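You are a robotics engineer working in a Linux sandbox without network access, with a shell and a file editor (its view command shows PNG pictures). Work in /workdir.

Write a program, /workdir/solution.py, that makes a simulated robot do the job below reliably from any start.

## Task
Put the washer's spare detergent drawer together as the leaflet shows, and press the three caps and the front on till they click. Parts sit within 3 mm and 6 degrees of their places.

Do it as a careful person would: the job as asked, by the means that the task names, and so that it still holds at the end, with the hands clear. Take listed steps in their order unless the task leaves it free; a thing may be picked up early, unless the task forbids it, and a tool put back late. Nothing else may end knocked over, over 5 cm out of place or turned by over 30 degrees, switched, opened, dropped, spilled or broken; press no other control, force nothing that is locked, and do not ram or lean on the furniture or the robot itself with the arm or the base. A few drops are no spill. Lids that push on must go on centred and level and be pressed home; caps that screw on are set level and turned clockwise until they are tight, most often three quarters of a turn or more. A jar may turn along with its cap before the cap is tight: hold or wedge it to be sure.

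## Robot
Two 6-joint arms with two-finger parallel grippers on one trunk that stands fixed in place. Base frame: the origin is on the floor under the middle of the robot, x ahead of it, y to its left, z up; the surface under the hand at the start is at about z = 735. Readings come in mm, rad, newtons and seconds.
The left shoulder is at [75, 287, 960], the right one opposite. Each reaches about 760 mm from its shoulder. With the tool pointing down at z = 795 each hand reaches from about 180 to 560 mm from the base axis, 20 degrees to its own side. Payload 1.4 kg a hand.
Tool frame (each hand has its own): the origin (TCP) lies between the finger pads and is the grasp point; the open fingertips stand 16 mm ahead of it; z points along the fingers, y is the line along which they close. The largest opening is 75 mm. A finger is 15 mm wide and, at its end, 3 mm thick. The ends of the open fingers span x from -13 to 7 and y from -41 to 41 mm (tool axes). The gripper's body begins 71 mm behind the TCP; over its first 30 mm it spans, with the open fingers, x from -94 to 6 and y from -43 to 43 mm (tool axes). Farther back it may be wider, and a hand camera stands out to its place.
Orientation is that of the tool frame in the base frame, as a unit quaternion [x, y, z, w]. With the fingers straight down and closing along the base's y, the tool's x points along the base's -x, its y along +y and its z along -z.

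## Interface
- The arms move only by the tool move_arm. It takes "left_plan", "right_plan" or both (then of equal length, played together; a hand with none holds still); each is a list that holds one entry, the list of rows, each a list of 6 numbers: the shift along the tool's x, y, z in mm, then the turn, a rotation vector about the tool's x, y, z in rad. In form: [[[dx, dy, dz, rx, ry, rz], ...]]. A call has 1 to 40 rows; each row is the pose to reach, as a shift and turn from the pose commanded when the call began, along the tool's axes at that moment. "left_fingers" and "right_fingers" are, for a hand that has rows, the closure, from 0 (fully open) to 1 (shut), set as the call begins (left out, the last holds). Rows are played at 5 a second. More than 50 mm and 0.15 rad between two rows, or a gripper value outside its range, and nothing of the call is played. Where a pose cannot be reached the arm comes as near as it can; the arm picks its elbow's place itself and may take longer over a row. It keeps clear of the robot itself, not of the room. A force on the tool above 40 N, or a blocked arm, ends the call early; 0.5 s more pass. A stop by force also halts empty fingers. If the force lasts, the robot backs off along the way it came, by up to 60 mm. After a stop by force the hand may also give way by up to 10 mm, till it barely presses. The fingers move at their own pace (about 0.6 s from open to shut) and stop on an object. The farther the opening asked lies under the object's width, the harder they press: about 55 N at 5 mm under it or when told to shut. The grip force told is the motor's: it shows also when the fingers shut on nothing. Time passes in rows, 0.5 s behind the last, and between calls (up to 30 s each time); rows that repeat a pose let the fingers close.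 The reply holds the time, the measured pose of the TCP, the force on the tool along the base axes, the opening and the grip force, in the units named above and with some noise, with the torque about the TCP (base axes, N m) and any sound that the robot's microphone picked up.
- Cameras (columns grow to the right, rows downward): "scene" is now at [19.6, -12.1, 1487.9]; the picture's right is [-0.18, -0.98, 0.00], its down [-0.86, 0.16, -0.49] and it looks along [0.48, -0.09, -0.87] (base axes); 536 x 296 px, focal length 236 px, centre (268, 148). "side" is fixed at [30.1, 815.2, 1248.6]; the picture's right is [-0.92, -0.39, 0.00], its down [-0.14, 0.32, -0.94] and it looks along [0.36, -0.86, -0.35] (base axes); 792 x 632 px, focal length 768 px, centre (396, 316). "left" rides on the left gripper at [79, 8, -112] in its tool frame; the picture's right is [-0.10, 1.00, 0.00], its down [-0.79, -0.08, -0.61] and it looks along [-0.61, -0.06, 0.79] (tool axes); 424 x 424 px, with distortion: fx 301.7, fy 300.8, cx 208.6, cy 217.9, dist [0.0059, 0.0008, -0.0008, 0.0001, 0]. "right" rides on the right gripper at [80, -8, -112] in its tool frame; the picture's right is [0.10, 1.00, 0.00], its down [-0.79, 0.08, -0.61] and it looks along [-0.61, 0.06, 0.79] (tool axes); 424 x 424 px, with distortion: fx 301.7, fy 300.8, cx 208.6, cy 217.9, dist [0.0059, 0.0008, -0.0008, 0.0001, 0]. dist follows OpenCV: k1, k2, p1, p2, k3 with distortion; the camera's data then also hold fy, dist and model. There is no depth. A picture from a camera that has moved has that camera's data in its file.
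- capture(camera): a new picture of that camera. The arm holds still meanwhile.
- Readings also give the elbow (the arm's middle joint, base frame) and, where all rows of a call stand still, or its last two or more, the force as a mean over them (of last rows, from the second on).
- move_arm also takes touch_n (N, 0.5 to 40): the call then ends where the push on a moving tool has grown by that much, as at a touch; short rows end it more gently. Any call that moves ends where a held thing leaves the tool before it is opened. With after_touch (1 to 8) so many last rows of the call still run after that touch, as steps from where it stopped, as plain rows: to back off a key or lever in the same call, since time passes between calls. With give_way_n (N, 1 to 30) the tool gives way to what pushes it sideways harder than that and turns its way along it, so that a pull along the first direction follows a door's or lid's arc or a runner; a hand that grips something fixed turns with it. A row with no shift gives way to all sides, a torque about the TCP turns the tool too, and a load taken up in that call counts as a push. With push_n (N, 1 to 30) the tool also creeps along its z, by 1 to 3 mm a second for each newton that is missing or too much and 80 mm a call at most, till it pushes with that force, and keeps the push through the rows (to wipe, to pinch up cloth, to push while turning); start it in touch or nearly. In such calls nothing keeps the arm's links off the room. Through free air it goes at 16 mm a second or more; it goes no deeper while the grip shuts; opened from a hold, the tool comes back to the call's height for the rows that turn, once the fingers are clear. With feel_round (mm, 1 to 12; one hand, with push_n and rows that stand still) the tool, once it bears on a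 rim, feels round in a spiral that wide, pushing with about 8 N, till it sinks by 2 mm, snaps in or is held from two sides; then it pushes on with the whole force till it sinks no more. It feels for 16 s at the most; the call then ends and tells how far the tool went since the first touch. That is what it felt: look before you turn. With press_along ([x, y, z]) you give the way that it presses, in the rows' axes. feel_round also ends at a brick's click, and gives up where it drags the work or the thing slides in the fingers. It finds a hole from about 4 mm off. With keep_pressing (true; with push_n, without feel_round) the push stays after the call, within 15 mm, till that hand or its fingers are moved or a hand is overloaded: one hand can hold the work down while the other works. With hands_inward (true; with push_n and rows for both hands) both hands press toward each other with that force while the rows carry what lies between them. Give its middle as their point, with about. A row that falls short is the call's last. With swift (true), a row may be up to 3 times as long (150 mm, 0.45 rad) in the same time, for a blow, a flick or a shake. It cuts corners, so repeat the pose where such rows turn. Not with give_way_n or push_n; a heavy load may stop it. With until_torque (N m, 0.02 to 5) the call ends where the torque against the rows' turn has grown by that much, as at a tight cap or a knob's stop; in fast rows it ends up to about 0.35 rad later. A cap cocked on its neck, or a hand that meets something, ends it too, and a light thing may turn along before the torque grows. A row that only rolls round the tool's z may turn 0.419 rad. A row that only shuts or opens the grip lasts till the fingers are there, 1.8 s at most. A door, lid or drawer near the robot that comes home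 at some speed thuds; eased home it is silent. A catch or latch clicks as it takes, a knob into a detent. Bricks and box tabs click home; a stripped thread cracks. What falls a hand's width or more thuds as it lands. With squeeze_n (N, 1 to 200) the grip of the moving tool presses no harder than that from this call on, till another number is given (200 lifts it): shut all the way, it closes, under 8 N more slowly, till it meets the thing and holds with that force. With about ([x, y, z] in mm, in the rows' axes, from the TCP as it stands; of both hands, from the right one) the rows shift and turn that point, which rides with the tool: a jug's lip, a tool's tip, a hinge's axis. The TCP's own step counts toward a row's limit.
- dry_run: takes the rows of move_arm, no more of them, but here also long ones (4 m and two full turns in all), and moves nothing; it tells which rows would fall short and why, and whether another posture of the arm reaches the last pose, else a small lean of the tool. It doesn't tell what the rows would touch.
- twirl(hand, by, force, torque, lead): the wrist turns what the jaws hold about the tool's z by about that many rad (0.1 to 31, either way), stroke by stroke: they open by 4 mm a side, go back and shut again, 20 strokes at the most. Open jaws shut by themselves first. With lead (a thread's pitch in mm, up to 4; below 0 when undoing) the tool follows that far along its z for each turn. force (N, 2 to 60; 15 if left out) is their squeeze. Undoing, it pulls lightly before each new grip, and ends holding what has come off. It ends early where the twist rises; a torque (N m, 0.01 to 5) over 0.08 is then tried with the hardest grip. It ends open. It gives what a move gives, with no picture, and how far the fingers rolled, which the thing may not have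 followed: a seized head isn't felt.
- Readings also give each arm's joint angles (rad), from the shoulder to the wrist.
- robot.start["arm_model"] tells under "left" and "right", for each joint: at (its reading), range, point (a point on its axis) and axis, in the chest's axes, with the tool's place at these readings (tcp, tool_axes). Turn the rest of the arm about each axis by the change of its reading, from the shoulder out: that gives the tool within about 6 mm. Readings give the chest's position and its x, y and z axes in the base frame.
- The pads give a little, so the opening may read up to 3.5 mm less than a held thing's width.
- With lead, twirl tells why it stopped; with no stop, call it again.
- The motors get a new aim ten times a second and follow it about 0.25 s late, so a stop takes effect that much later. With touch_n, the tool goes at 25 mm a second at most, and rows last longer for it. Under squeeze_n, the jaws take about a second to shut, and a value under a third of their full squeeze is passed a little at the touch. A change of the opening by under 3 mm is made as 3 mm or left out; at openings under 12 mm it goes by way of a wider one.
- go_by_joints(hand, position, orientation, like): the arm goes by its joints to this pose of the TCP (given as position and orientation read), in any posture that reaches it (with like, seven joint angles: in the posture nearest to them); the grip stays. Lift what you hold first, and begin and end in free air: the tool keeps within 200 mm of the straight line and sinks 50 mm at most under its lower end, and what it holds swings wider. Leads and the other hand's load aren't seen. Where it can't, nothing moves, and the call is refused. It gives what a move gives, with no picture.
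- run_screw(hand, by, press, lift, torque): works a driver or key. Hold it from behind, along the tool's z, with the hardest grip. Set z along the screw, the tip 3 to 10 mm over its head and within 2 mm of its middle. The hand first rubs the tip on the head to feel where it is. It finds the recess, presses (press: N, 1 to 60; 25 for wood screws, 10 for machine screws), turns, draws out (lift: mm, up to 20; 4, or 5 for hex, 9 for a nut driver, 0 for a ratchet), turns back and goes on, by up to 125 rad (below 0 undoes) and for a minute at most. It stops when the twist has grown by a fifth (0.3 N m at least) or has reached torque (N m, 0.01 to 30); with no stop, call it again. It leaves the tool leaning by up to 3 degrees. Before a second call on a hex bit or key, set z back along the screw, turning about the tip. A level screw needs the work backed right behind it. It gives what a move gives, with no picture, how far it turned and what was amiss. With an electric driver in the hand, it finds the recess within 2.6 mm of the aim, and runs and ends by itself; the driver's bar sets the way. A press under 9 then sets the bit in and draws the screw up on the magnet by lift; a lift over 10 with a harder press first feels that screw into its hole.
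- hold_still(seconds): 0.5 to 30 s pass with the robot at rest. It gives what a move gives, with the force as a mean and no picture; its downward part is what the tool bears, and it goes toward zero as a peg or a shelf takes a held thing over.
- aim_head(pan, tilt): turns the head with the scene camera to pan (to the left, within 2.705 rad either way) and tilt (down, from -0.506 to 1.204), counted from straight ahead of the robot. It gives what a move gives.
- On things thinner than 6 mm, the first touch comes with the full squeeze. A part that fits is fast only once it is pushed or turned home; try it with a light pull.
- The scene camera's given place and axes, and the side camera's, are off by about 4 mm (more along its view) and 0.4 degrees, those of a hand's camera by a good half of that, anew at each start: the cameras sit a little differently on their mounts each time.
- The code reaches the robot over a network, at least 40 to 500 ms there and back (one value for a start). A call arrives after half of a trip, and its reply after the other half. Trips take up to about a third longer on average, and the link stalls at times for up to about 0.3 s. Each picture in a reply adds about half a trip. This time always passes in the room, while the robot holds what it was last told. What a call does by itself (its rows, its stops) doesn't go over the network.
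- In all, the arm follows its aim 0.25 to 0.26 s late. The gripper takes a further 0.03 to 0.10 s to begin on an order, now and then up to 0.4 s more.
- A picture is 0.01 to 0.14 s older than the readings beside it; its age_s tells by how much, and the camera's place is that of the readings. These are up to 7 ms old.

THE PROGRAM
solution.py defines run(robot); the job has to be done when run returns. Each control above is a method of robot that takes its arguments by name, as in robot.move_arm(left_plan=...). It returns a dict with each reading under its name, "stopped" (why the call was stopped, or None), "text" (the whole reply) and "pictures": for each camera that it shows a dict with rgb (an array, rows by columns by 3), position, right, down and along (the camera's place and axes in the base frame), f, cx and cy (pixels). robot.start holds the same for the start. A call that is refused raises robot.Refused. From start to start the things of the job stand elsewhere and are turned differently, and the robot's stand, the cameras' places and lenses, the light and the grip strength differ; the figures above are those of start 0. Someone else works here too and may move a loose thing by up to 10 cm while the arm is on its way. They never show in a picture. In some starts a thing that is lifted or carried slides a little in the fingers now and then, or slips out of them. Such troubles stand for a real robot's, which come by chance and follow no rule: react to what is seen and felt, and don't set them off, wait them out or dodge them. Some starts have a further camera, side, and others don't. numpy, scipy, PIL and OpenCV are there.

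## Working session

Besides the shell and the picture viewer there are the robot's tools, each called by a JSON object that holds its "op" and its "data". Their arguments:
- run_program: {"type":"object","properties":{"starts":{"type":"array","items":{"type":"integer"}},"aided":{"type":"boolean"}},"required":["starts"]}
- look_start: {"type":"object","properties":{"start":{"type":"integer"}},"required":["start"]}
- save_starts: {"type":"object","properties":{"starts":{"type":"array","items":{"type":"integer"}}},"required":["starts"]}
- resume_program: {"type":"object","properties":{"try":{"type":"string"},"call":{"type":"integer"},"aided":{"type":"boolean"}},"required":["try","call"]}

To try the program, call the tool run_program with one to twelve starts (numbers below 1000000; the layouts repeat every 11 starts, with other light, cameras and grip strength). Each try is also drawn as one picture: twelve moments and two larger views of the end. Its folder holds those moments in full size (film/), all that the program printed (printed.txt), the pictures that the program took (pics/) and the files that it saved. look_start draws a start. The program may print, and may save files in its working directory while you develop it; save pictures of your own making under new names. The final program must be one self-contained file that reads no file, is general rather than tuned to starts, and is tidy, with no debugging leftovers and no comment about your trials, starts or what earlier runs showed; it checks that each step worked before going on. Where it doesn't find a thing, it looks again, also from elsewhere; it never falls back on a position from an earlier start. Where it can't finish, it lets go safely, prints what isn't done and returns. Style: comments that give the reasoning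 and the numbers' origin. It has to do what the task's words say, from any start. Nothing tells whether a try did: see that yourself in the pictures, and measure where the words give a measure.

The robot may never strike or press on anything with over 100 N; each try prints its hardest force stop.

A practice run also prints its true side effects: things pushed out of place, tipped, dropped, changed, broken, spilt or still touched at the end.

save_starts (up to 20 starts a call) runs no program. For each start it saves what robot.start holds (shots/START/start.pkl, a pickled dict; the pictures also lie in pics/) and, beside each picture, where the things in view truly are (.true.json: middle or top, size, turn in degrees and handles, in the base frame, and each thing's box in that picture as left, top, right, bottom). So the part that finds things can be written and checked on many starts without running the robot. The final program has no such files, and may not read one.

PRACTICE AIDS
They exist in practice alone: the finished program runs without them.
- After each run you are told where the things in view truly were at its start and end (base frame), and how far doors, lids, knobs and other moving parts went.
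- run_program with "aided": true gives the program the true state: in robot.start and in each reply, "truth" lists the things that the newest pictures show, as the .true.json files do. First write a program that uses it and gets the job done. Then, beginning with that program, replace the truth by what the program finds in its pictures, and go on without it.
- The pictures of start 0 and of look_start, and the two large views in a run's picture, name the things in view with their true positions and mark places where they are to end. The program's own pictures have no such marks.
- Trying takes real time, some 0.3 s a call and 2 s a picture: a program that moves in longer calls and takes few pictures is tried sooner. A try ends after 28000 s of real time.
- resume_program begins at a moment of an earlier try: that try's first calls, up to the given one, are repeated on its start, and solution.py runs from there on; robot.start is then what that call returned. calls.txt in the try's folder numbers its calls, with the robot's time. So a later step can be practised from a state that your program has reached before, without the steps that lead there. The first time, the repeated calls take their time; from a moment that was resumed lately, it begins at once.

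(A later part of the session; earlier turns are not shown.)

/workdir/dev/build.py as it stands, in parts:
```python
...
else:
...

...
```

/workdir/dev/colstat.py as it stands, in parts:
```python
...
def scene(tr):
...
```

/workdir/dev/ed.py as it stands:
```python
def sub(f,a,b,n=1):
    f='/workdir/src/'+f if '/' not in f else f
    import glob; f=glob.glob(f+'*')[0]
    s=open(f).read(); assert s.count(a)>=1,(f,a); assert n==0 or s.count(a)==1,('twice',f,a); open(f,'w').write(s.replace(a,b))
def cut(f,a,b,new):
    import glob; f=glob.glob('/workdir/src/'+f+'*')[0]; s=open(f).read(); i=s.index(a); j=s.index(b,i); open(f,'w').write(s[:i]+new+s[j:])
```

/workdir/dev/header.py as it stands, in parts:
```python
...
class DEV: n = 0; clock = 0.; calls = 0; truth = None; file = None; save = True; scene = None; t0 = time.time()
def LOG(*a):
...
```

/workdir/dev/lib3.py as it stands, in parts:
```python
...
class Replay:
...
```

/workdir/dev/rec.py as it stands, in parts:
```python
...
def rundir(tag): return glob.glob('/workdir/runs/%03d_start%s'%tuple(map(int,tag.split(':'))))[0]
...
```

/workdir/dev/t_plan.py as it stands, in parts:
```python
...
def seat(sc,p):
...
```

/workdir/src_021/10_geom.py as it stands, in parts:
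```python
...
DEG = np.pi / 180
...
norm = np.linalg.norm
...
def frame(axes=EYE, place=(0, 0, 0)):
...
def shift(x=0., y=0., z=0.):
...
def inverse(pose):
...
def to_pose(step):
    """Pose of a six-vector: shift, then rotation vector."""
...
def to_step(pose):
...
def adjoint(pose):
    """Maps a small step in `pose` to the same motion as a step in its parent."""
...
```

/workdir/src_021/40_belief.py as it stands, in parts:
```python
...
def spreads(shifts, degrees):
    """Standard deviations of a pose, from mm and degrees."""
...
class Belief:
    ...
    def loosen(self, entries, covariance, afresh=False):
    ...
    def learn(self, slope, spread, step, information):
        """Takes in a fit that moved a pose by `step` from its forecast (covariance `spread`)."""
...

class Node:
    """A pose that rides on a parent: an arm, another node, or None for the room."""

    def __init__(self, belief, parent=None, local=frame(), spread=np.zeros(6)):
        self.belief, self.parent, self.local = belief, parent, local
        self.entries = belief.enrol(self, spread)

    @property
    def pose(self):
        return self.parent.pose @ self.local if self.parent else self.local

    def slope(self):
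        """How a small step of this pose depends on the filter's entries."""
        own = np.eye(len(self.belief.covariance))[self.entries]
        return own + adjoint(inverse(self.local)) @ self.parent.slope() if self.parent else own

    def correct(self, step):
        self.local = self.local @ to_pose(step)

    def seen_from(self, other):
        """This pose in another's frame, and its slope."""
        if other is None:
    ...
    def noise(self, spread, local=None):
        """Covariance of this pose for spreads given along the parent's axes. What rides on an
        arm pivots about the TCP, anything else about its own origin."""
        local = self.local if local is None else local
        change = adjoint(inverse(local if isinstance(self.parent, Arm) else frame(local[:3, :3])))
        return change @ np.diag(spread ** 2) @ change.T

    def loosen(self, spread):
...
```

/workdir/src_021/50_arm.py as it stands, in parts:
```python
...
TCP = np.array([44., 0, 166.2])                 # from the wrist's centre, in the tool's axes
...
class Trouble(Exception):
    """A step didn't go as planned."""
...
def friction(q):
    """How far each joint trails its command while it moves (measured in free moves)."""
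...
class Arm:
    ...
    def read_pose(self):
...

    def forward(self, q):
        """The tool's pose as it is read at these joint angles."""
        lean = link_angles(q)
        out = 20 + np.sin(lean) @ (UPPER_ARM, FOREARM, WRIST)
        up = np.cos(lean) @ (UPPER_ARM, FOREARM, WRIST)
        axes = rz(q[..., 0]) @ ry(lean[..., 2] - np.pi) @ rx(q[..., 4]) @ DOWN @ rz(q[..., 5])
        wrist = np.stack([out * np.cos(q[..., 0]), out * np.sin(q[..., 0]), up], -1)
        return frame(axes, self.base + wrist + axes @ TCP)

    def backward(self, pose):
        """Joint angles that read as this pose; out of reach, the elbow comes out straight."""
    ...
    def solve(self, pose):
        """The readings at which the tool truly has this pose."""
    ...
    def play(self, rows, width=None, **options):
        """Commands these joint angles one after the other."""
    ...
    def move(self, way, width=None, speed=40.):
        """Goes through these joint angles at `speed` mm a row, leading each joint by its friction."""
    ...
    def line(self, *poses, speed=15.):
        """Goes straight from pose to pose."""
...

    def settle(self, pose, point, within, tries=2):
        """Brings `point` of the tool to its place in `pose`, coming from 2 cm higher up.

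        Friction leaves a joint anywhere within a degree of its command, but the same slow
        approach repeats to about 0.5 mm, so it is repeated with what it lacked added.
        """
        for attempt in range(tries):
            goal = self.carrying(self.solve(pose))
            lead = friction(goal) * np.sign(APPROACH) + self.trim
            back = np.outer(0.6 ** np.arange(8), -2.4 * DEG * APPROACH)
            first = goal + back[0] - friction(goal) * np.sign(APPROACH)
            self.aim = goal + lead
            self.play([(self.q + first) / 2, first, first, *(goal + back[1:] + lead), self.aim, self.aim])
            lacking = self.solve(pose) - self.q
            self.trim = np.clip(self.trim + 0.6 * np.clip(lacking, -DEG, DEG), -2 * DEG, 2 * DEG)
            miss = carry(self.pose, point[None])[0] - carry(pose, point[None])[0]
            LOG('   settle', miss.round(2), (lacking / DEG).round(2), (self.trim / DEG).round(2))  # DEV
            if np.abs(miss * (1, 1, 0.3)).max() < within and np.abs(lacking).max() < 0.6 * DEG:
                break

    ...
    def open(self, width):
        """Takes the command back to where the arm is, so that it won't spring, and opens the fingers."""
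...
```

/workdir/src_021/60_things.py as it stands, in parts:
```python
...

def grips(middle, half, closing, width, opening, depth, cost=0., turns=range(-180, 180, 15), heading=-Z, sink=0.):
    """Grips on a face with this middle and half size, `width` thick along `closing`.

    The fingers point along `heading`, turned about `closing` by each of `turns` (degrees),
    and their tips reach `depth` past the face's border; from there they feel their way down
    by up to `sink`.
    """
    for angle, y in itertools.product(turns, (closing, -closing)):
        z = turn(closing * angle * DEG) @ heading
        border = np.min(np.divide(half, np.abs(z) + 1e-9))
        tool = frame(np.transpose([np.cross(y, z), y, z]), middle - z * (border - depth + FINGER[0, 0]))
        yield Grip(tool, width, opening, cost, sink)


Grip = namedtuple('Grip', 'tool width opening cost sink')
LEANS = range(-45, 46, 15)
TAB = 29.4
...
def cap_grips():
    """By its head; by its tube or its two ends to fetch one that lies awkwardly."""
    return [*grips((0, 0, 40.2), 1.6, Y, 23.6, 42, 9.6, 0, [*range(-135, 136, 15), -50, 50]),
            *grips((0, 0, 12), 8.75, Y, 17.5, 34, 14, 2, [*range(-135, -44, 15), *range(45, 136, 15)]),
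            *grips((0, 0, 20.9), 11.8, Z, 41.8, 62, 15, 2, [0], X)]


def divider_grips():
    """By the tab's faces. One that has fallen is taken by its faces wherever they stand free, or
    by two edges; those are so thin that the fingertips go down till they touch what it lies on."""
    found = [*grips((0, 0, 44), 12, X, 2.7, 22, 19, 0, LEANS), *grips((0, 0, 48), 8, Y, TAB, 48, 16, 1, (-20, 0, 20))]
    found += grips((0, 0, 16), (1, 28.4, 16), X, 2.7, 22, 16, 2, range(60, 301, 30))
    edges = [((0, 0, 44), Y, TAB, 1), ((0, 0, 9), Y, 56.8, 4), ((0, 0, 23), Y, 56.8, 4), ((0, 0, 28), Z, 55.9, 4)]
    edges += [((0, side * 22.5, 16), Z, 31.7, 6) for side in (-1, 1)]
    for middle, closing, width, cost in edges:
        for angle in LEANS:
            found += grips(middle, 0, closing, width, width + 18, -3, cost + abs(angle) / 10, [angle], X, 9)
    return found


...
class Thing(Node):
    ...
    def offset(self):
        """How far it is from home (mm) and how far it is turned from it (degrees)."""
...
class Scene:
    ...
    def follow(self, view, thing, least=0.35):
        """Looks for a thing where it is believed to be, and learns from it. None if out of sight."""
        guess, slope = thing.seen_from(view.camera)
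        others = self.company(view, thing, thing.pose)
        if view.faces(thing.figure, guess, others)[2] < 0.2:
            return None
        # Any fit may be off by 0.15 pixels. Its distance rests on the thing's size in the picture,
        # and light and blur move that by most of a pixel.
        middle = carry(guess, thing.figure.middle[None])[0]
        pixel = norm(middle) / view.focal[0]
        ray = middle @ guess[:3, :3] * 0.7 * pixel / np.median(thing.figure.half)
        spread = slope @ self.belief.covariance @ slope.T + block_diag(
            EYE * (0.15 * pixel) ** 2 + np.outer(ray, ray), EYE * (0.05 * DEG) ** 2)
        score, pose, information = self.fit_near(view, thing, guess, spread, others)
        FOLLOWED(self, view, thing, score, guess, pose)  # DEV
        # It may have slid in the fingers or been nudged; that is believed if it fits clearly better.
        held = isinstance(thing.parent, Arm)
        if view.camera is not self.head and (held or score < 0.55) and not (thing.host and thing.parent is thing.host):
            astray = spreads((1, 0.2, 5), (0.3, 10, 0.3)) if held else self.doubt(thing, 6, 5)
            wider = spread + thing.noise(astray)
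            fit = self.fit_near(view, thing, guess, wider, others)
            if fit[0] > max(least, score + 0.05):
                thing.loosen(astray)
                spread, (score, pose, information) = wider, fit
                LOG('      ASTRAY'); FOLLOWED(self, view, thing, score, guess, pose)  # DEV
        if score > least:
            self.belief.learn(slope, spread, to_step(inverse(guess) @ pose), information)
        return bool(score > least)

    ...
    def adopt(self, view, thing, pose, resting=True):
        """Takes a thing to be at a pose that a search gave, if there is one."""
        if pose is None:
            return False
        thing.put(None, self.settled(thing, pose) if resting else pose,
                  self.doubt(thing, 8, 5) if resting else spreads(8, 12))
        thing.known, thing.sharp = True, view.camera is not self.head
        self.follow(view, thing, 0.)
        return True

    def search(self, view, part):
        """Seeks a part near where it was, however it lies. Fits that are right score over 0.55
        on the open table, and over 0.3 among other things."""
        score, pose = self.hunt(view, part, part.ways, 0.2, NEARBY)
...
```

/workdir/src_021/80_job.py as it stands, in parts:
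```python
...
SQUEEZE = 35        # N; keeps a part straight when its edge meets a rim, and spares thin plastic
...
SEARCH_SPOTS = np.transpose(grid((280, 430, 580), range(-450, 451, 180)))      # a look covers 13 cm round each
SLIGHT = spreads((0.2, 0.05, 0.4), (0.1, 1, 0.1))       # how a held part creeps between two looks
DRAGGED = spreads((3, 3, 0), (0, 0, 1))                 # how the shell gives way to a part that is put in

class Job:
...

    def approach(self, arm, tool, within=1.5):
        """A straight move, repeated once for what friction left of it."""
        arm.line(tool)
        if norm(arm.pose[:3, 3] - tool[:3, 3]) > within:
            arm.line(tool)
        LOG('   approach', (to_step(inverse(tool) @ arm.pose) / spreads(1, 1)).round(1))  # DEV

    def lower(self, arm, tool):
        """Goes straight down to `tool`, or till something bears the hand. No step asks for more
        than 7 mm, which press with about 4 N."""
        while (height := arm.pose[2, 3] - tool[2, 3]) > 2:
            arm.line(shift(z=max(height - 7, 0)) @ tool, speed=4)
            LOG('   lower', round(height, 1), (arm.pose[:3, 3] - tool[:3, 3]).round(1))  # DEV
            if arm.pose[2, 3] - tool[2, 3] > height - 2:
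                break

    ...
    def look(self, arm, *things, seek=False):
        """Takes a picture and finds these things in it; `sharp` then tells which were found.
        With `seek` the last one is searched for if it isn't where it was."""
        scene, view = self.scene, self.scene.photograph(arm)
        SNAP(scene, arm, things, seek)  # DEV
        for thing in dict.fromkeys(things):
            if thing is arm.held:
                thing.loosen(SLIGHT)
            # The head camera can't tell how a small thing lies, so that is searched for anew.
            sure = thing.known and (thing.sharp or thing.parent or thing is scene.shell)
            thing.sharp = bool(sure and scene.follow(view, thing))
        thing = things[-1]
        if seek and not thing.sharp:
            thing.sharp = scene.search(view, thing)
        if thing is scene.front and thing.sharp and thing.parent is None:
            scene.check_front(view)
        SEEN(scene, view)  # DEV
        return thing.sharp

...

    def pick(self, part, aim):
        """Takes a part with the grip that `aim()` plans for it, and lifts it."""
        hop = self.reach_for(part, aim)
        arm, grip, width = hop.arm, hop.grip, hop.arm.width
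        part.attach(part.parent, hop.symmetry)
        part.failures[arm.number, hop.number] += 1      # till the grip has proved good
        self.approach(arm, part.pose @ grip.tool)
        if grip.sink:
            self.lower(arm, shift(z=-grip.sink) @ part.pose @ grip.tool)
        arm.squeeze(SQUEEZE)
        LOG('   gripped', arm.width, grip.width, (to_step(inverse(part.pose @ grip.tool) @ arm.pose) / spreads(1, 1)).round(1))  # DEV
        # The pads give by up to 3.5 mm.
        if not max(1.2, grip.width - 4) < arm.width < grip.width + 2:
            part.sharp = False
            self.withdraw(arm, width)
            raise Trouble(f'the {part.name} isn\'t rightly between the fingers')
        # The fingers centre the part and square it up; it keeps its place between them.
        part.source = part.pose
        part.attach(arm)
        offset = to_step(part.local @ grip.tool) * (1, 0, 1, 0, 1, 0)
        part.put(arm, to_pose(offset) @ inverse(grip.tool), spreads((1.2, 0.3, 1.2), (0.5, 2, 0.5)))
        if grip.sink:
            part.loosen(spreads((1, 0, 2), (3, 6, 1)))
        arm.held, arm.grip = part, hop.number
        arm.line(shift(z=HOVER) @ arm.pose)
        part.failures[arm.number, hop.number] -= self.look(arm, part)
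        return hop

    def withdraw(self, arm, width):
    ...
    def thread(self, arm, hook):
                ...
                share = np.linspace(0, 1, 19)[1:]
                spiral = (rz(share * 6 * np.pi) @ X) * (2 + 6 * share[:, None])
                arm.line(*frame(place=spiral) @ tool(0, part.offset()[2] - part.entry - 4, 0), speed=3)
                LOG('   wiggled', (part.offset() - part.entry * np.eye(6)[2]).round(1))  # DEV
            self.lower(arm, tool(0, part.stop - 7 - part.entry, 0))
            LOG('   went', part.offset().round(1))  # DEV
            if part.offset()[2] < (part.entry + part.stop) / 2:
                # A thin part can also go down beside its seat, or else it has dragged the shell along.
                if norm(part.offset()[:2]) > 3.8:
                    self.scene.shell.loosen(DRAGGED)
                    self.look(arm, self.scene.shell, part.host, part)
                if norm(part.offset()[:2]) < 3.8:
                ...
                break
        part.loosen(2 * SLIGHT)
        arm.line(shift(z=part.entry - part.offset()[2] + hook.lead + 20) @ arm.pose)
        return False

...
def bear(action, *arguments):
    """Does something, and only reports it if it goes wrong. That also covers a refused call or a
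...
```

```bash
cd /workdir && cat dev/rec.py | head -30; cat > /tmp/b.py <<'E'
import sys,re
sys.path.insert(0,'/workdir/dev')
from lib3 import *
out=[]
for s in range(31,42):
    rp=Replay(f'21:{s}'); R=rp.R
    arms={a.side:a for a in rp.scene.arms}
    # track commands
    cmd={k:a.read_pose() for k,a in arms.items()}; C={}
    for i,(n,kw,r) in enumerate(R):
        if n=='move_arm':
            side='left' if 'left_plan' in kw else 'right'; a=arms[side]
            rows=np.array(kw[side+'_plan'][0]); P=cmd[side]@to_pose(rows); cmd[side]=P[-1]
            a.reply=r
            if r['stopped']: cmd[side]=a.read_pose()
            C[i]=(side,a.backward(P),a.q,(to_step(inverse(P[-1])@a.read_pose())/spreads(1,1)))
        elif n=='go_by_joints':
            side=kw['hand']; cmd[side]=frame(Rotation.from_quat(kw['orientation']).as_matrix(),kw['position'])
    for l in open(rundir(f'21:{s}')+'/log.txt'):
        if 'approach' in l:
            i=int(l.split()[0])
            js=[i] if i-1 not in C else [i-1,i]
            e=[C[j][3][:3] for j in js]
            out.append((norm(e[0]),norm(e[-1]),len(js)))
            if norm(e[-1])>4:
                print(s,i)
                for j in js:
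                    side,rows,q,err=C[j]; print('   ',side,len(rows),'err',err.round(1),'dq',((q-rows[-1])/DEG).round(2),'lead',((rows[-2]-rows[-1])/DEG).round(2),'q',(q/DEG).round())
o=np.array(out); print(len(o),np.percentile(o[:,0],[50,75,90,100]),np.percentile(o[:,1],[50,75,90,100]),(o[:,2]==2).mean(),(o[:,1]>o[:,0]).mean())
E
OMP_NUM_THREADS=1 python3 /tmp/b.py
```

```text
import pickle,glob,sys,cv2,numpy as np
np.set_printoptions(suppress=True,linewidth=220,precision=2)
def rundir(tag): return glob.glob('/workdir/runs/%03d_start%s'%tuple(map(int,tag.split(':'))))[0]
def records(tag,pics=False):
    f=open(rundir(tag)+'/rec.pkl','rb'); out=[]
    while True:
        try: n,a,r=pickle.load(f)
        except EOFError: return out
        if pics:
            for p in r.get('pictures',{}).values(): p['rgb']=cv2.imdecode(p['rgb'],1)
        out.append((n,a,r))
def short(t): return ''.join(w[0] for w in t['name'].split())
if __name__=='__main__':
    R=records(sys.argv[1]); lo,hi=map(int,sys.argv[2].split('-')); pat=sys.argv[3] if len(sys.argv)>3 else None
    for i in range(lo,min(hi+1,len(R))):
        n,a,r=R[i]; s='left' if 'left_plan' in a or a.get('camera')=='left' or a.get('hand')=='left' else 'right'
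        o='%d %s %s '%(i,n[:4],s[0])
        if s+'_position' in r: o+='t%.1f rows %d %s F%s w%.1f g%.0f %s'%(r['clock'],len(a.get(s+'_plan',[[]])[0]),r[s+'_position'],r[s+'_wrist_force'],r[s+'_width'],r[s+'_gripper_force'],r['stopped'] or '')
        if pat and n=='capture': o+=' '.join('%s %s y%s t%s'%(short(t),[int(v) for v in t['centre']],t.get('yaw'),t.get('tilt')) for t in r.get('truth',[]) if any(p in t['name'] for p in pat.split(',')))
        print(o[:220])
31 107
    right 8 err [ 1.5 -2.   0.3  0.3 -0.1 -0.3] dq [ 0.26  0.11 -0.14  0.4   0.08 -0.09] lead [-0.28  1.46  0.92 -0.56 -0.75  0.34] q [ 62.  57.  65.  56.   0. 106.]
    right 7 err [ 0.5 -4.3  4.8  0.5 -0.  -0.2] dq [ 0.14  0.11  0.95 -0.51  0.08 -0.09] lead [-0.28 -1.08  0.85 -0.56 -0.4   0.4 ] q [ 62.  57.  66.  55.   0. 106.]
31 477
    right 8 err [-3.9 -1.7 -2.8  0.  -0.1  0.3] dq [-0.41 -0.55 -0.29  0.74  0.21 -0.02] lead [ 0.28  1.27 -0.9  -0.83 -0.77  0.65] q [ -5.  41. 110. -14.  14.   3.]
    right 7 err [-5.1 -2.1 -1.8  0.1 -0.8  0.2] dq [-0.34 -0.44 -0.02 -0.29  0.09  0.04] lead [ 0.28  1.29  0.9  -0.83 -0.77 -0.21] q [ -5.  42. 110. -15.  14.   3.]
31 598
    left 8 err [ 1.5 -2.1  1.4  0.4  0.  -0.1] dq [ 0.15  0.19 -0.    0.32  0.01  0.02] lead [-0.07  1.53  0.93 -0.55 -0.03 -0.52] q [-36.  65.  48.  68.  -1.  94.]
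    left 7 err [ 0.9 -2.5  3.8  0.4  0.  -0.1] dq [ 0.15  0.18  0.63 -0.3   0.01  0.02] lead [-0.28 -1.53 -0.01 -0.55 -0.04 -0.08] q [-36.  65.  48.  67.  -1.  94.]
32 110
    right 8 err [ 1.3 -1.1 -0.2 -0.1  0.2  0.1] dq [-0.19 -0.09  0.16  0.16  0.07 -0.07] lead [ 0.13  1.38  0.91 -0.56  0.75  0.5 ] q [ 3. 50. 76. 55.  1.  5.]
    right 7 err [-3.2 -0.4 -2.9 -0.1 -0.5  0.1] dq [-0.19 -0.09 -0.59  0.16  0.06 -0.07] lead [ 0.28  0.89 -0.91 -0.56 -0.3   0.32] q [ 3. 50. 76. 55.  1.  5.]
34 46
    right 9 err [ 2.1 -0.1  3.  -0.   0.8  0.1] dq [-0.03  0.65 -0.4   0.51 -0.14  0.11] lead [-0.28 -1.42  0.92 -0.57  0.75 -0.65] q [-15.  51.  74.  51.   2. -11.]
    right 7 err [ 2.7  0.1  3.5 -0.2  0.7  0.1] dq [-0.03  0.53 -0.    0.22  0.03  0.11] lead [ 0.06 -1.41  0.92 -0.58  0.75 -0.52] q [-15.  51.  74.  51.   2. -11.]
35 310
    left 8 err [ 1.4  3.1 -0.9 -0.4  0.1 -0.4] dq [ 0.36 -0.06  0.24 -0.26  0.05 -0.15] lead [-0.28  1.58 -0.96 -0.78  0.78 -0.65] q [ 12.  63.  54.  29. -20.  23.]
    left 7 err [-0.9  2.9 -3.2 -0.2  0.2 -0.2] dq [ 0.34 -0.07 -0.43  0.68  0.08  0.07] lead [-0.28  0.74 -0.96  0.78 -0.41  0.65] q [ 12.  63.  53.  30. -20.  23.]
35 588
    left 9 err [ 2.4 -1.9 -1.3 -0.1  0.3 -0.7] dq [ 0.27 -0.09  0.29  0.11  0.29 -0.19] lead [-0.28  1.05  0.84 -0.55 -0.82 -0.65] q [ 46.  31. 126.  22. -46.  89.]
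    left 7 err [ 0.4  4.8 -3.1 -0.6  0.3  0.4] dq [ 0.27 -0.1  -0.52  0.09  0.29  0.23] lead [-0.28  0.73 -0.84 -0.38 -0.82  0.65] q [ 46.  31. 125.  22. -46.  90.]
36 22
    left 8 err [ 1.2 -0.1  0.5 -0.1  0.5  0.2] dq [-0.07  0.43 -0.78  0.76 -0.19  0.08] lead [ 0.28  1.53 -0.93 -0.65 -0.69  0.65] q [-37.  62.  55.  49.   8. -40.]
    left 7 err [ 2.8  0.3  3.2 -0.3  0.4  0.3] dq [-0.2   0.43 -0.09  0.08  0.05  0.09] lead [ 0.28 -1.54  0.93 -0.65  0.76 -0.39] q [-37.  62.  56.  48.   9. -40.]
36 170
    left 8 err [ 1.8  0.1 -0.  -0.3  0.3  0.2] dq [-0.11  0.45 -0.81  0.85  0.04  0.06] lead [ 0.28  1.55 -0.52 -0.64 -0.16  0.65] q [-11.  64.  49.  55.  10. -46.]
    left 7 err [ 3.8  1.1  3.8 -0.3  0.4  0.3] dq [-0.07  0.29  0.64 -0.22 -0.08  0.04] lead [ 0.28 -1.55  0.94 -0.64 -0.19 -0.17] q [-10.  64.  50.  54.  10. -46.]
38 178
    left 8 err [-0.6  0.2 -0.  -0.6 -0.1  0.1] dq [ 0.06  0.49 -0.96  0.97 -0.05  0.13] lead [-0.1   1.43  0.92 -0.56  0.75 -0.05] q [  23.   54.   69.   56.   -1. -107.]
    left 7 err [-0.8  2.7  3.9 -0.5 -0.1  0.1] dq [ 0.06  0.19  0.46 -0.13 -0.05  0.13] lead [-0.12 -1.43  0.91 -0.56  0.27 -0.58] q [  23.   54.   71.   54.   -1. -107.]
38 305
    right 8 err [-4.4  0.1  1.8  0.5 -0.1  0.3] dq [-0.39  0.64 -0.72  0.7   0.07 -0.22] lead [ 0.28  1.56  0.93 -0.58 -0.3   0.65] q [ 14.  70.  43.  64.  14. 104.]
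    right 7 err [-4.3 -0.2  3.2  0.4 -0.1  0.4] dq [-0.37  0.58 -0.37  0.35  0.07 -0.23] lead [ 0.28 -1.56  0.93 -0.58 -0.35  0.65] q [ 14.  70.  43.  63.  14. 104.]
41 22
    right 8 err [ 0.3 -3.4 -0.9  0.4 -0.2 -0. ] dq [-0.25  0.06 -0.18 -0.26  0.02  0.05] lead [ 0.28  1.61 -0.96  0.25 -0.79  0.65] q [ 27.  69.  50.  24.  33. -39.]
    right 7 err [ 5.9  0.9 -0.2 -0.2  0.5  0.6] dq [-0.23 -0.07  0.73  0.02  0.02  0.05] lead [ 0.28 -0.56  0.96  0.81 -0.14 -0.23] q [ 27.  69.  51.  24.  33. -39.]
41 421
    right 8 err [-3.5  3.   1.5 -1.  -0.3 -0.2] dq [ 0.19  0.16 -0.1   0.86 -0.06  0.15] lead [-0.28 -1.53  0.92 -0.57  0.28 -0.65] q [  -3.   65.   57.   56.   -4. -108.]
    right 7 err [-4.2  3.   1.7 -1.1 -0.3 -0.3] dq [ 0.26  0.22 -0.05  0.88 -0.06  0.15] lead [-0.28 -1.52  0.38 -0.57  0.33 -0.65] q [  -3.   65.   57.   56.   -4. -108.]
41 459
    left 8 err [ 1.9 -2.   1.5  0.6 -0.1 -0.4] dq [ 0.27  0.29 -0.26  0.51 -0.06 -0.1 ] lead [-0.28  1.48  0.92 -0.56  0.75  0.39] q [-34.  59.  59.  61.  -0.  99.]
    left 7 err [ 1.1 -4.7  5.3  0.9 -0.2 -0.3] dq [ 0.27  0.29  0.65  0.05 -0.05 -0.1 ] lead [-0.28 -1.49  0.92 -0.56  0.28  0.46] q [-34.  59.  60.  61.  -0.  99.]
176 [2.3  3.   3.68 6.45] [1.59 2.25 3.71 7.2 ] 0.8181818181818182 0.19886363636363635
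```

```bash
cd /workdir && cat > /tmp/e.py <<'E'
import sys; sys.path.insert(0,'/workdir/dev')
from ed import *
# grips: rock
sub('60',"heading=-Z, sink=0.):","heading=-Z, sink=0., rock=0.3):")
sub('60',"""    by up to `sink`.
""","""    by up to `sink`. The part may tip toward one finger by `rock` degrees.
""")
sub('60',"yield Grip(tool, width, opening, cost, sink)","yield Grip(tool, width, opening, cost, sink, rock)")
sub('60',"'tool width opening cost sink'","'tool width opening cost sink rock'")
sub('60',"[*range(-135, 136, 15), -50, 50]),","[*range(-135, 136, 15), -50, 50], rock=5),")
sub('60',"[angle], X, 9)","[angle], X, 9, 5)")
sub('60',"*grips((0, 0, 48), 8, Y, TAB, 48, 16, 1, (-20, 0, 20))]","*grips((0, 0, 48), 8, Y, TAB, 48, 16, 1, (-20, 0, 20))]")
sub('50',"""    def forward(self, q):
""","""    @property
    def slippage(self):
        \"\"\"How the held part may have shifted when it slides: mostly down, and about the pinch.\"\"\"
        return spreads((0.6, 0.1, 2.2), (self.held.grips[self.grip].rock, 5, 0.2))

    def forward(self, q):
""")
sub('40',"""arm pivots about the TCP, anything else about its own origin.\"\"\"
        local = self.local if local is None else local
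        change = adjoint(inverse(local if isinstance(self.parent, Arm) else frame(local[:3, :3])))""",
"""arm pivots between the fingertips, anything else about its own origin.\"\"\"
        local = self.local if local is None else local
        change = adjoint(inverse(shift(z=-8) @ local if isinstance(self.parent, Arm) else frame(local[:3, :3])))""")
sub('40',"""

class Node:""","""
    def measure(self, slope, step, doubt):
        \"\"\"Takes in one length that came out `step` beyond its forecast, give or take `doubt`.\"\"\"
        spread = slope @ self.covariance @ slope + doubt ** 2
        self.learn(slope[None], np.array([[spread]]), np.array([step]), 1e9)


class Node:""")
sub('60',"""        # and light and blur move that by most of a pixel.
""","""        # and light and blur move that by most of a pixel. A held thing shows the same way in every
        # picture, so this error doesn't average out; it counts threefold.
        held = isinstance(thing.parent, Arm)
""")
sub('60',"ray = middle @ guess[:3, :3] * 0.7 * pixel","ray = middle @ guess[:3, :3] * (2.1 if held else 0.7) * pixel")
sub('60',"""believed if it fits clearly better.
        held = isinstance(thing.parent, Arm)
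""","""believed if it fits clearly better.
""")
sub('60',"astray = spreads((1, 0.2, 5), (0.3, 10, 0.3)) if held else","astray = 2 * thing.parent.slippage if held else")
sub('80',"""SLIGHT = spreads((0.2, 0.05, 0.4), (0.1, 1, 0.1))       # how a held part creeps between two looks
DRAGGED = spreads((3, 3, 0), (0, 0, 1))                 # how""","""DRAGGED = spreads((3, 3, 0), (0, 0, 1))     # how""")
sub('80',"thing.loosen(SLIGHT)","thing.loosen(arm.slippage / 5)")
cut('80',"    def approach(self, arm, tool","    def lower(","")
sub('50',"""    def settle(self""","""    def creep(self, pose):
        \"\"\"Takes up what friction left of a move. It differs from friction() by up to a half, so the
        joints that lag are led a little more each time, till they give.\"\"\"
        for share in 0.5, 0.7, 0.9, 1.1, 1.3:
            LOG('   creep', (to_step(inverse(pose) @ self.pose) / spreads(1, 1)).round(1), ((self.solve(pose) - self.q) / DEG).round(2))  # DEV
            if norm(self.pose[:3, 3] - pose[:3, 3]) < 1.5:
                break
            goal = self.solve(pose)
            lead = share * friction(goal) * np.clip((goal - self.q) / (0.25 * DEG), -1, 1)
            self.play([goal + lead, goal + lead, goal + lead, goal])

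    def settle(self""")
cut('80',"        self.approach(arm, part.pose @ grip.tool)","        # The fingers centre the part","""        try:
            self.close_on(arm, part.pose @ grip.tool, grip)
        except Trouble:
            part.sharp = False
            self.withdraw(arm, width)
            raise
""")
sub('80',"""    def pick(self, part, aim):""","""    def close_on(self, arm, tool, grip):
        arm.line(tool)
        arm.creep(tool)
        if grip.sink:
            self.lower(arm, shift(z=-grip.sink) @ tool)
        # A part that shifts as the fingers shut may halt the arm; their opening tells what came of it.
        bear(arm.squeeze, SQUEEZE)
        LOG('   gripped', arm.width, grip.width, (to_step(inverse(tool) @ arm.pose) / spreads(1, 1)).round(1))  # DEV
        # The pads give by up to 3.5 mm.
        if not max(1.2, grip.width - 4) < arm.width < grip.width + 2:
            raise Trouble('the part isn\\'t rightly between the fingers')

    def pick(self, part, aim):""")
sub('80',"""        if grip.sink:
            part.loosen(spreads((1, 0, 2), (3, 6, 1)))
        arm.held, arm.grip = part, hop.number
""","""        arm.held, arm.grip = part, hop.number
        if grip.rock > 1:
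            part.loosen(arm.slippage)
""")
sub('80',"""                if norm(part.offset()[:2]) > 3.8:
""","""                if wiggle or norm(part.offset()[:2]) > 3.8:
""")
sub('80',"""        part.loosen(2 * SLIGHT)
""","""        part.loosen(arm.slippage / 2)
""")
sub('80',"""                    return True
                break
""","""                    return True
                break
            if part.snaps and not wiggle:
                part.sound(part.entry, part.entry + hook.lead)
""")
sub('60',"""    @property
    def seated(self):""","""    def sound(self, *rims):
        \"\"\"Learns from a held part's coming to rest at one of these heights over its seat. The camera
        can't tell how far off the part is along its line of sight; this does.\"\"\"
        step = min(np.subtract(rims, self.offset()[2]), key=abs)
        LOG('   sounded', round(step, 1))  # DEV
        if abs(step) < 10:
            self.loosen(spreads((abs(step), 0, abs(step)), 0))
            self.belief.measure(self.seen_from(self.host)[1][2], step, 0.7)

    @property
    def seated(self):""")
E
python3 /tmp/e.py; grep -n "approach" src/*.py | head -20; for s in 31 34 41 40 32; do echo == $s; grep -E "PART|went|wiggled" runs/021_start$s/log.txt | awk '/PART/{p=$0;next} {print p " :: " $0}' | grep -E "cap|front" | grep went | cut -c1-130; done
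```

```text
src/50_arm.py:11:APPROACH = np.array([0.5, 1, 0.6, -1.5, 0.5, 0.5])      # how the joints turn in a fine approach: about straight down
src/50_arm.py:85:        self.trim = np.zeros(6)         # what the last fine approach needed beyond friction()
src/50_arm.py:91:        self.aim = None                 # the command that ended the last fine approach
src/50_arm.py:268:        approach repeats to about 0.5 mm, so it is repeated with what it lacked added.
src/50_arm.py:285:        """Goes on from a fine approach, straight down, with the command that served there."""
== 31
269  573 PART yellow cap :: 289  636    went [-0.8  1.9 19.6  0.7 -0.2 -0. ]
269  573 PART yellow cap :: 291  646    went [ 1.3  6.2 19.8  1.6 -0.5 -0.2]
269  573 PART yellow cap :: 301  673    went [ 1.   2.8 18.   1.2 -0.2 -0.1]
269  573 PART yellow cap :: 303  684    went [ 1.5  4.7 18.   1.1 -0.5 -0.1]
269  573 PART yellow cap :: 313  710    went [ 2.1  0.3 17.5  0.5 -0.7  0.2]
269  573 PART yellow cap :: 315  721    went [ 3.1  3.5 17.8  1.1 -1.2  0.2]
269  573 PART yellow cap :: 328  757    went [ 0.2 -0.3 15.4  0.3 -0.2  0.1]
269  573 PART yellow cap :: 330  768    went [-0.6  4.9 15.7  1.5 -0.5  0.1]
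269  573 PART yellow cap :: 341  798    went [ 2.8 -1.  15.4  0.  -0.5 -0.2]
269  573 PART yellow cap :: 343  809    went [ 2.1  4.7 14.9  1.3 -0.9  0.1]
269  573 PART yellow cap :: 354  839    went [-0.6  2.7 13.9  1.  -0.2  0.3]
269  573 PART yellow cap :: 356  850    went [ 1.4  5.  14.   1.6 -0.9  0. ]
363  866 PART yellow cap :: 372  909    went [ 0.7 -0.2 12.6  0.2 -0.1  0. ]
363  866 PART yellow cap :: 377  926    went [ 8.2 -0.1 -5.8 -0.2 -1.2 -0.5]
363  866 PART yellow cap :: 389  958    went [ 4.8 -1.8 11.8 -0.3 -1.  -0.1]
363  866 PART yellow cap :: 393  974    went [ 9.1 -1.4 -6.3 -0.7 -1.5 -0.6]
363  866 PART yellow cap :: 405 1004    went [ 0.6  1.3 12.5  0.7 -0.3 -0. ]
363  866 PART yellow cap :: 407 1015    went [ 1.4  4.7 12.7  1.4 -0.7  0.1]
363  866 PART yellow cap :: 421 1052    went [ 0.9 -1.3 11.9  0.1 -0.   0.2]
363  866 PART yellow cap :: 423 1063    went [ 2.9  5.3 11.1  1.4 -0.9 -0. ]
363  866 PART yellow cap :: 434 1092    went [ 3.9 -3.5 10.5 -0.5 -0.8  0. ]
363  866 PART yellow cap :: 436 1103    went [ 2.2  5.5 11.1  1.6 -0.9  0.1]
363  866 PART yellow cap :: 447 1132    went [-0.8  2.1 12.5  0.9 -0.2  0.2]
363  866 PART yellow cap :: 451 1147    went [ 8.8 -1.6 -6.  -0.5 -1.6 -0.4]
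469 1188 PART green cap :: 505 1278    went [ 0.2  0.4 18.4  0.1 -0.1  0.2]
469 1188 PART green cap :: 509 1293    went [ 1.5 -0.6 -1.4 -0.3 -0.1 -0. ]
531 1331 PART blue cap :: 569 1428    went [ 0.2  1.1  1.1  0.7  0.1 -0. ]
592 1473 PART yellow cap :: 609 1520    went [-1.3  0.1 23.6  0.4 -0.   0.1]
592 1473 PART yellow cap :: 611 1530    went [-0.3  0.9 23.   0.4 -0.1  0.1]
592 1473 PART yellow cap :: 625 1565    went [-0.9 -0.1 10.3  0.2  0.3 -0.1]
648 1607 PART front :: 707 1747    went [-0.5 -0.6 -2.6 -0.1  0.1  0. ]
== 34
313  680 PART yellow cap :: 337  748    went [-2.  -0.6 23.6 -0.2  0.7  0.2]
313  680 PART yellow cap :: 344  772    went [-8.9  2.4  1.4  0.7  1.9 -0.1]
313  680 PART yellow cap :: 361  816    went [-9.1  3.1 -2.7  0.7  1.9 -0. ]
313  680 PART yellow cap :: 375  853    went [-6.7  4.  -3.4  0.8  1.5  0. ]
313  680 PART yellow cap :: 387  884    went [-1.8 -2.6 15.1 -0.9  0.8  0.7]
313  680 PART yellow cap :: 389  894    went [-3.6 -3.7 14.7 -0.6  0.7  0.3]
313  680 PART yellow cap :: 401  927    went [-1.4  0.7 16.  -0.1  0.5  0.4]
313  680 PART yellow cap :: 403  938    went [-3.  -2.8 15.8 -0.4  1.1  0.4]
313  680 PART yellow cap :: 414  968    went [-7.7  3.3 -5.   0.6  1.6 -0.2]
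421  984 PART yellow cap :: 450 1059    went [ 0.1 -0.2 -0.  -0.1 -0.2 -0.1]
473 1099 PART green cap :: 511 1197    went [-1.1  0.1  2.  -0.2  0.1 -0.1]
533 1236 PART blue cap :: 575 1346    went [-0.6  0.5  0.4  0.   0.3  0.1]
599 1393 PART front :: 657 1540    went [ 2.8 -0.2 30.  -0.4 -0.8  0.1]
599 1393 PART front :: 662 1557    went [-1.   0.9  1.8  0.4  0.1 -0.1]
== 41
291  780 PART yellow cap :: 311  844    went [-1.8  0.7  2.6  0.5  0.6 -0.3]
334  888 PART blue cap :: 392 1044    went [-0.4 -1.5  1.2 -0.4  0.3  0.2]
413 1085 PART green cap :: 474 1244    went [ 9.3  1.4 -5.2  0.6 -1.7  0.3]
413 1085 PART green cap :: 485 1274    went [ 1.3  1.4 22.2  0.1 -0.5 -0.1]
413 1085 PART green cap :: 487 1285    went [ 1.7  1.8 22.6  0.3  0.  -0. ]
413 1085 PART green cap :: 496 1311    went [ 0.4 -2.7 21.7 -0.4  0.4  0.2]
413 1085 PART green cap :: 498 1322    went [ 0.4 -0.3 21.7 -0.   0.1 -0.2]
413 1085 PART green cap :: 506 1345    went [ 1.3 -0.2 21.7  0.1 -0.2  0.1]
413 1085 PART green cap :: 508 1355    went [ 2.4  0.9 21.2  0.2 -0.3 -0.1]
413 1085 PART green cap :: 522 1396    went [ 2.5  1.5 22.5  0.2 -0.5 -0. ]
413 1085 PART green cap :: 524 1406    went [ 2.6  2.1 22.1  0.4 -0.2  0.1]
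413 1085 PART green cap :: 533 1432    went [ 0.8 -0.9 21.8 -0.2  0.1  0.3]
413 1085 PART green cap :: 535 1443    went [ 1.7 -0.4 21.3  0.1 -0.2 -0.1]
541 1458 PART green cap :: 549 1488    went [-4.1  2.7 20.8  0.6  1.3 -0.2]
541 1458 PART green cap :: 551 1500    went [-2.4 -4.8 21.  -0.2  1.   0.3]
541 1458 PART green cap :: 560 1525    went [-5.6 -2.7 21.5 -0.1  1.5 -0.1]
541 1458 PART green cap :: 562 1536    went [-3.2 -3.1 21.1  0.   1.5  0.2]
541 1458 PART green cap :: 572 1564    went [-4.2 -1.2 23.  -0.   1.4  0.2]
541 1458 PART green cap :: 575 1577    went [-1.  -4.8 13.3 -0.4  0.7  0.5]
541 1458 PART green cap :: 588 1613    went [-3.9  2.5 22.4  0.9  1.5 -0.1]
541 1458 PART green cap :: 590 1624    went [-3.6 -4.  22.7 -0.1  1.6  0.2]
541 1458 PART green cap :: 599 1650    went [-5.5 -1.6 23.4  0.4  1.5 -0.1]
541 1458 PART green cap :: 601 1661    went [-1.  -5.8 22.5 -0.6  0.9  0.4]
541 1458 PART green cap :: 611 1688    went [-3.7 -2.2 23.9 -0.4  1.2 -0. ]
541 1458 PART green cap :: 614 1702    went [-0.8 -5.1 14.9 -0.3  0.7  0.4]
629 1738 PART green cap :: 647 1785    went [-1.5 -1.   2.9 -0.4  0.4  0.1]
669 1829 PART front :: 688 1883    went [-1.5  0.7  2.4  0.3  0.3 -0. ]
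== 40
328  773 PART yellow cap :: 367  887    went [-0.8 -0.3 19.9 -0.1  0.2  0.4]
328  773 PART yellow cap :: 371  903    went [ 1.7  0.  -0.1 -0.2 -0.3  0.2]
394  949 PART green cap :: 439 1077    went [ 1.   0.4 -1.8  0.2 -0.4 -0. ]
460 1120 PART blue cap :: 520 1282    went [ 0.3  1.7  1.8  0.5  0.1 -0.1]
543 1324 PART front :: 581 1436    went [ 1.1  1.8  2.4  0.4 -0.3 -0.1]
== 32
321  706 PART yellow cap :: 343  773    went [ 0.6  2.5  3.7  0.3  0.1 -0.2]
363  814 PART blue cap :: 409  937    went [ 2.  -1.4  0.6  0.2 -0.4 -0.3]
453 1040 PART green cap :: 493 1145    went [-1.5 -0.5 18.3 -0.2  0.5  0. ]
453 1040 PART green cap :: 495 1155    went [-2.8 -0.4 18.4 -0.2  0.7  0.2]
453 1040 PART green cap :: 504 1180    went [-3.1  0.1 20.  -0.1  0.5  0.1]
453 1040 PART green cap :: 508 1196    went [ 0.9  0.5 -1.5 -0.1 -0.1 -0.2]
530 1239 PART front :: 584 1368    went [ 0.9  0.7 -0.8  0.  -0.2 -0.4]
```

```bash
cd /workdir && export OMP_NUM_THREADS=1 && python3 dev/build.py && python3 dev/names.py && timeout 500 python3 dev/smoke.py 30; tail -5 /tmp/smoke/log.txt; grep -E "creep|CRASH" /tmp/smoke/log.txt | head; cat dev/e3.py
```

```text
2345 lines
undefined set()
unused ['os', '__getattr__', 'nodes', 'P', 'attempt']
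attrs set()
 74   37       follow blue insert 0.86 jump 15.0 0.1
 74   37       follow front 0.70 jump 11.8 0.0
 74   37       follow green cap 0.76 jump 58.0 0.3
 74   37       follow yellow cap 0.43 jump 69.0 0.0
 74   37       follow blue cap 0.78 jump 60.4 0.1


# experiment: lays each divider flat, then installs it
def assemble(self):
    scene = self.scene
    self.begin()
    tries = dict.fromkeys(scene.parts, 0)
    while not scene.shell.done and tries[scene.shell] < 4: bear(self.advance, [scene.shell], tries)
    for d in scene.dividers:
        LOG('LAY', d.name)
        bear(self.set_aside, d)
        while not d.done and tries[d] < 3: bear(self.advance, [d], tries)
Job.assemble = assemble
```

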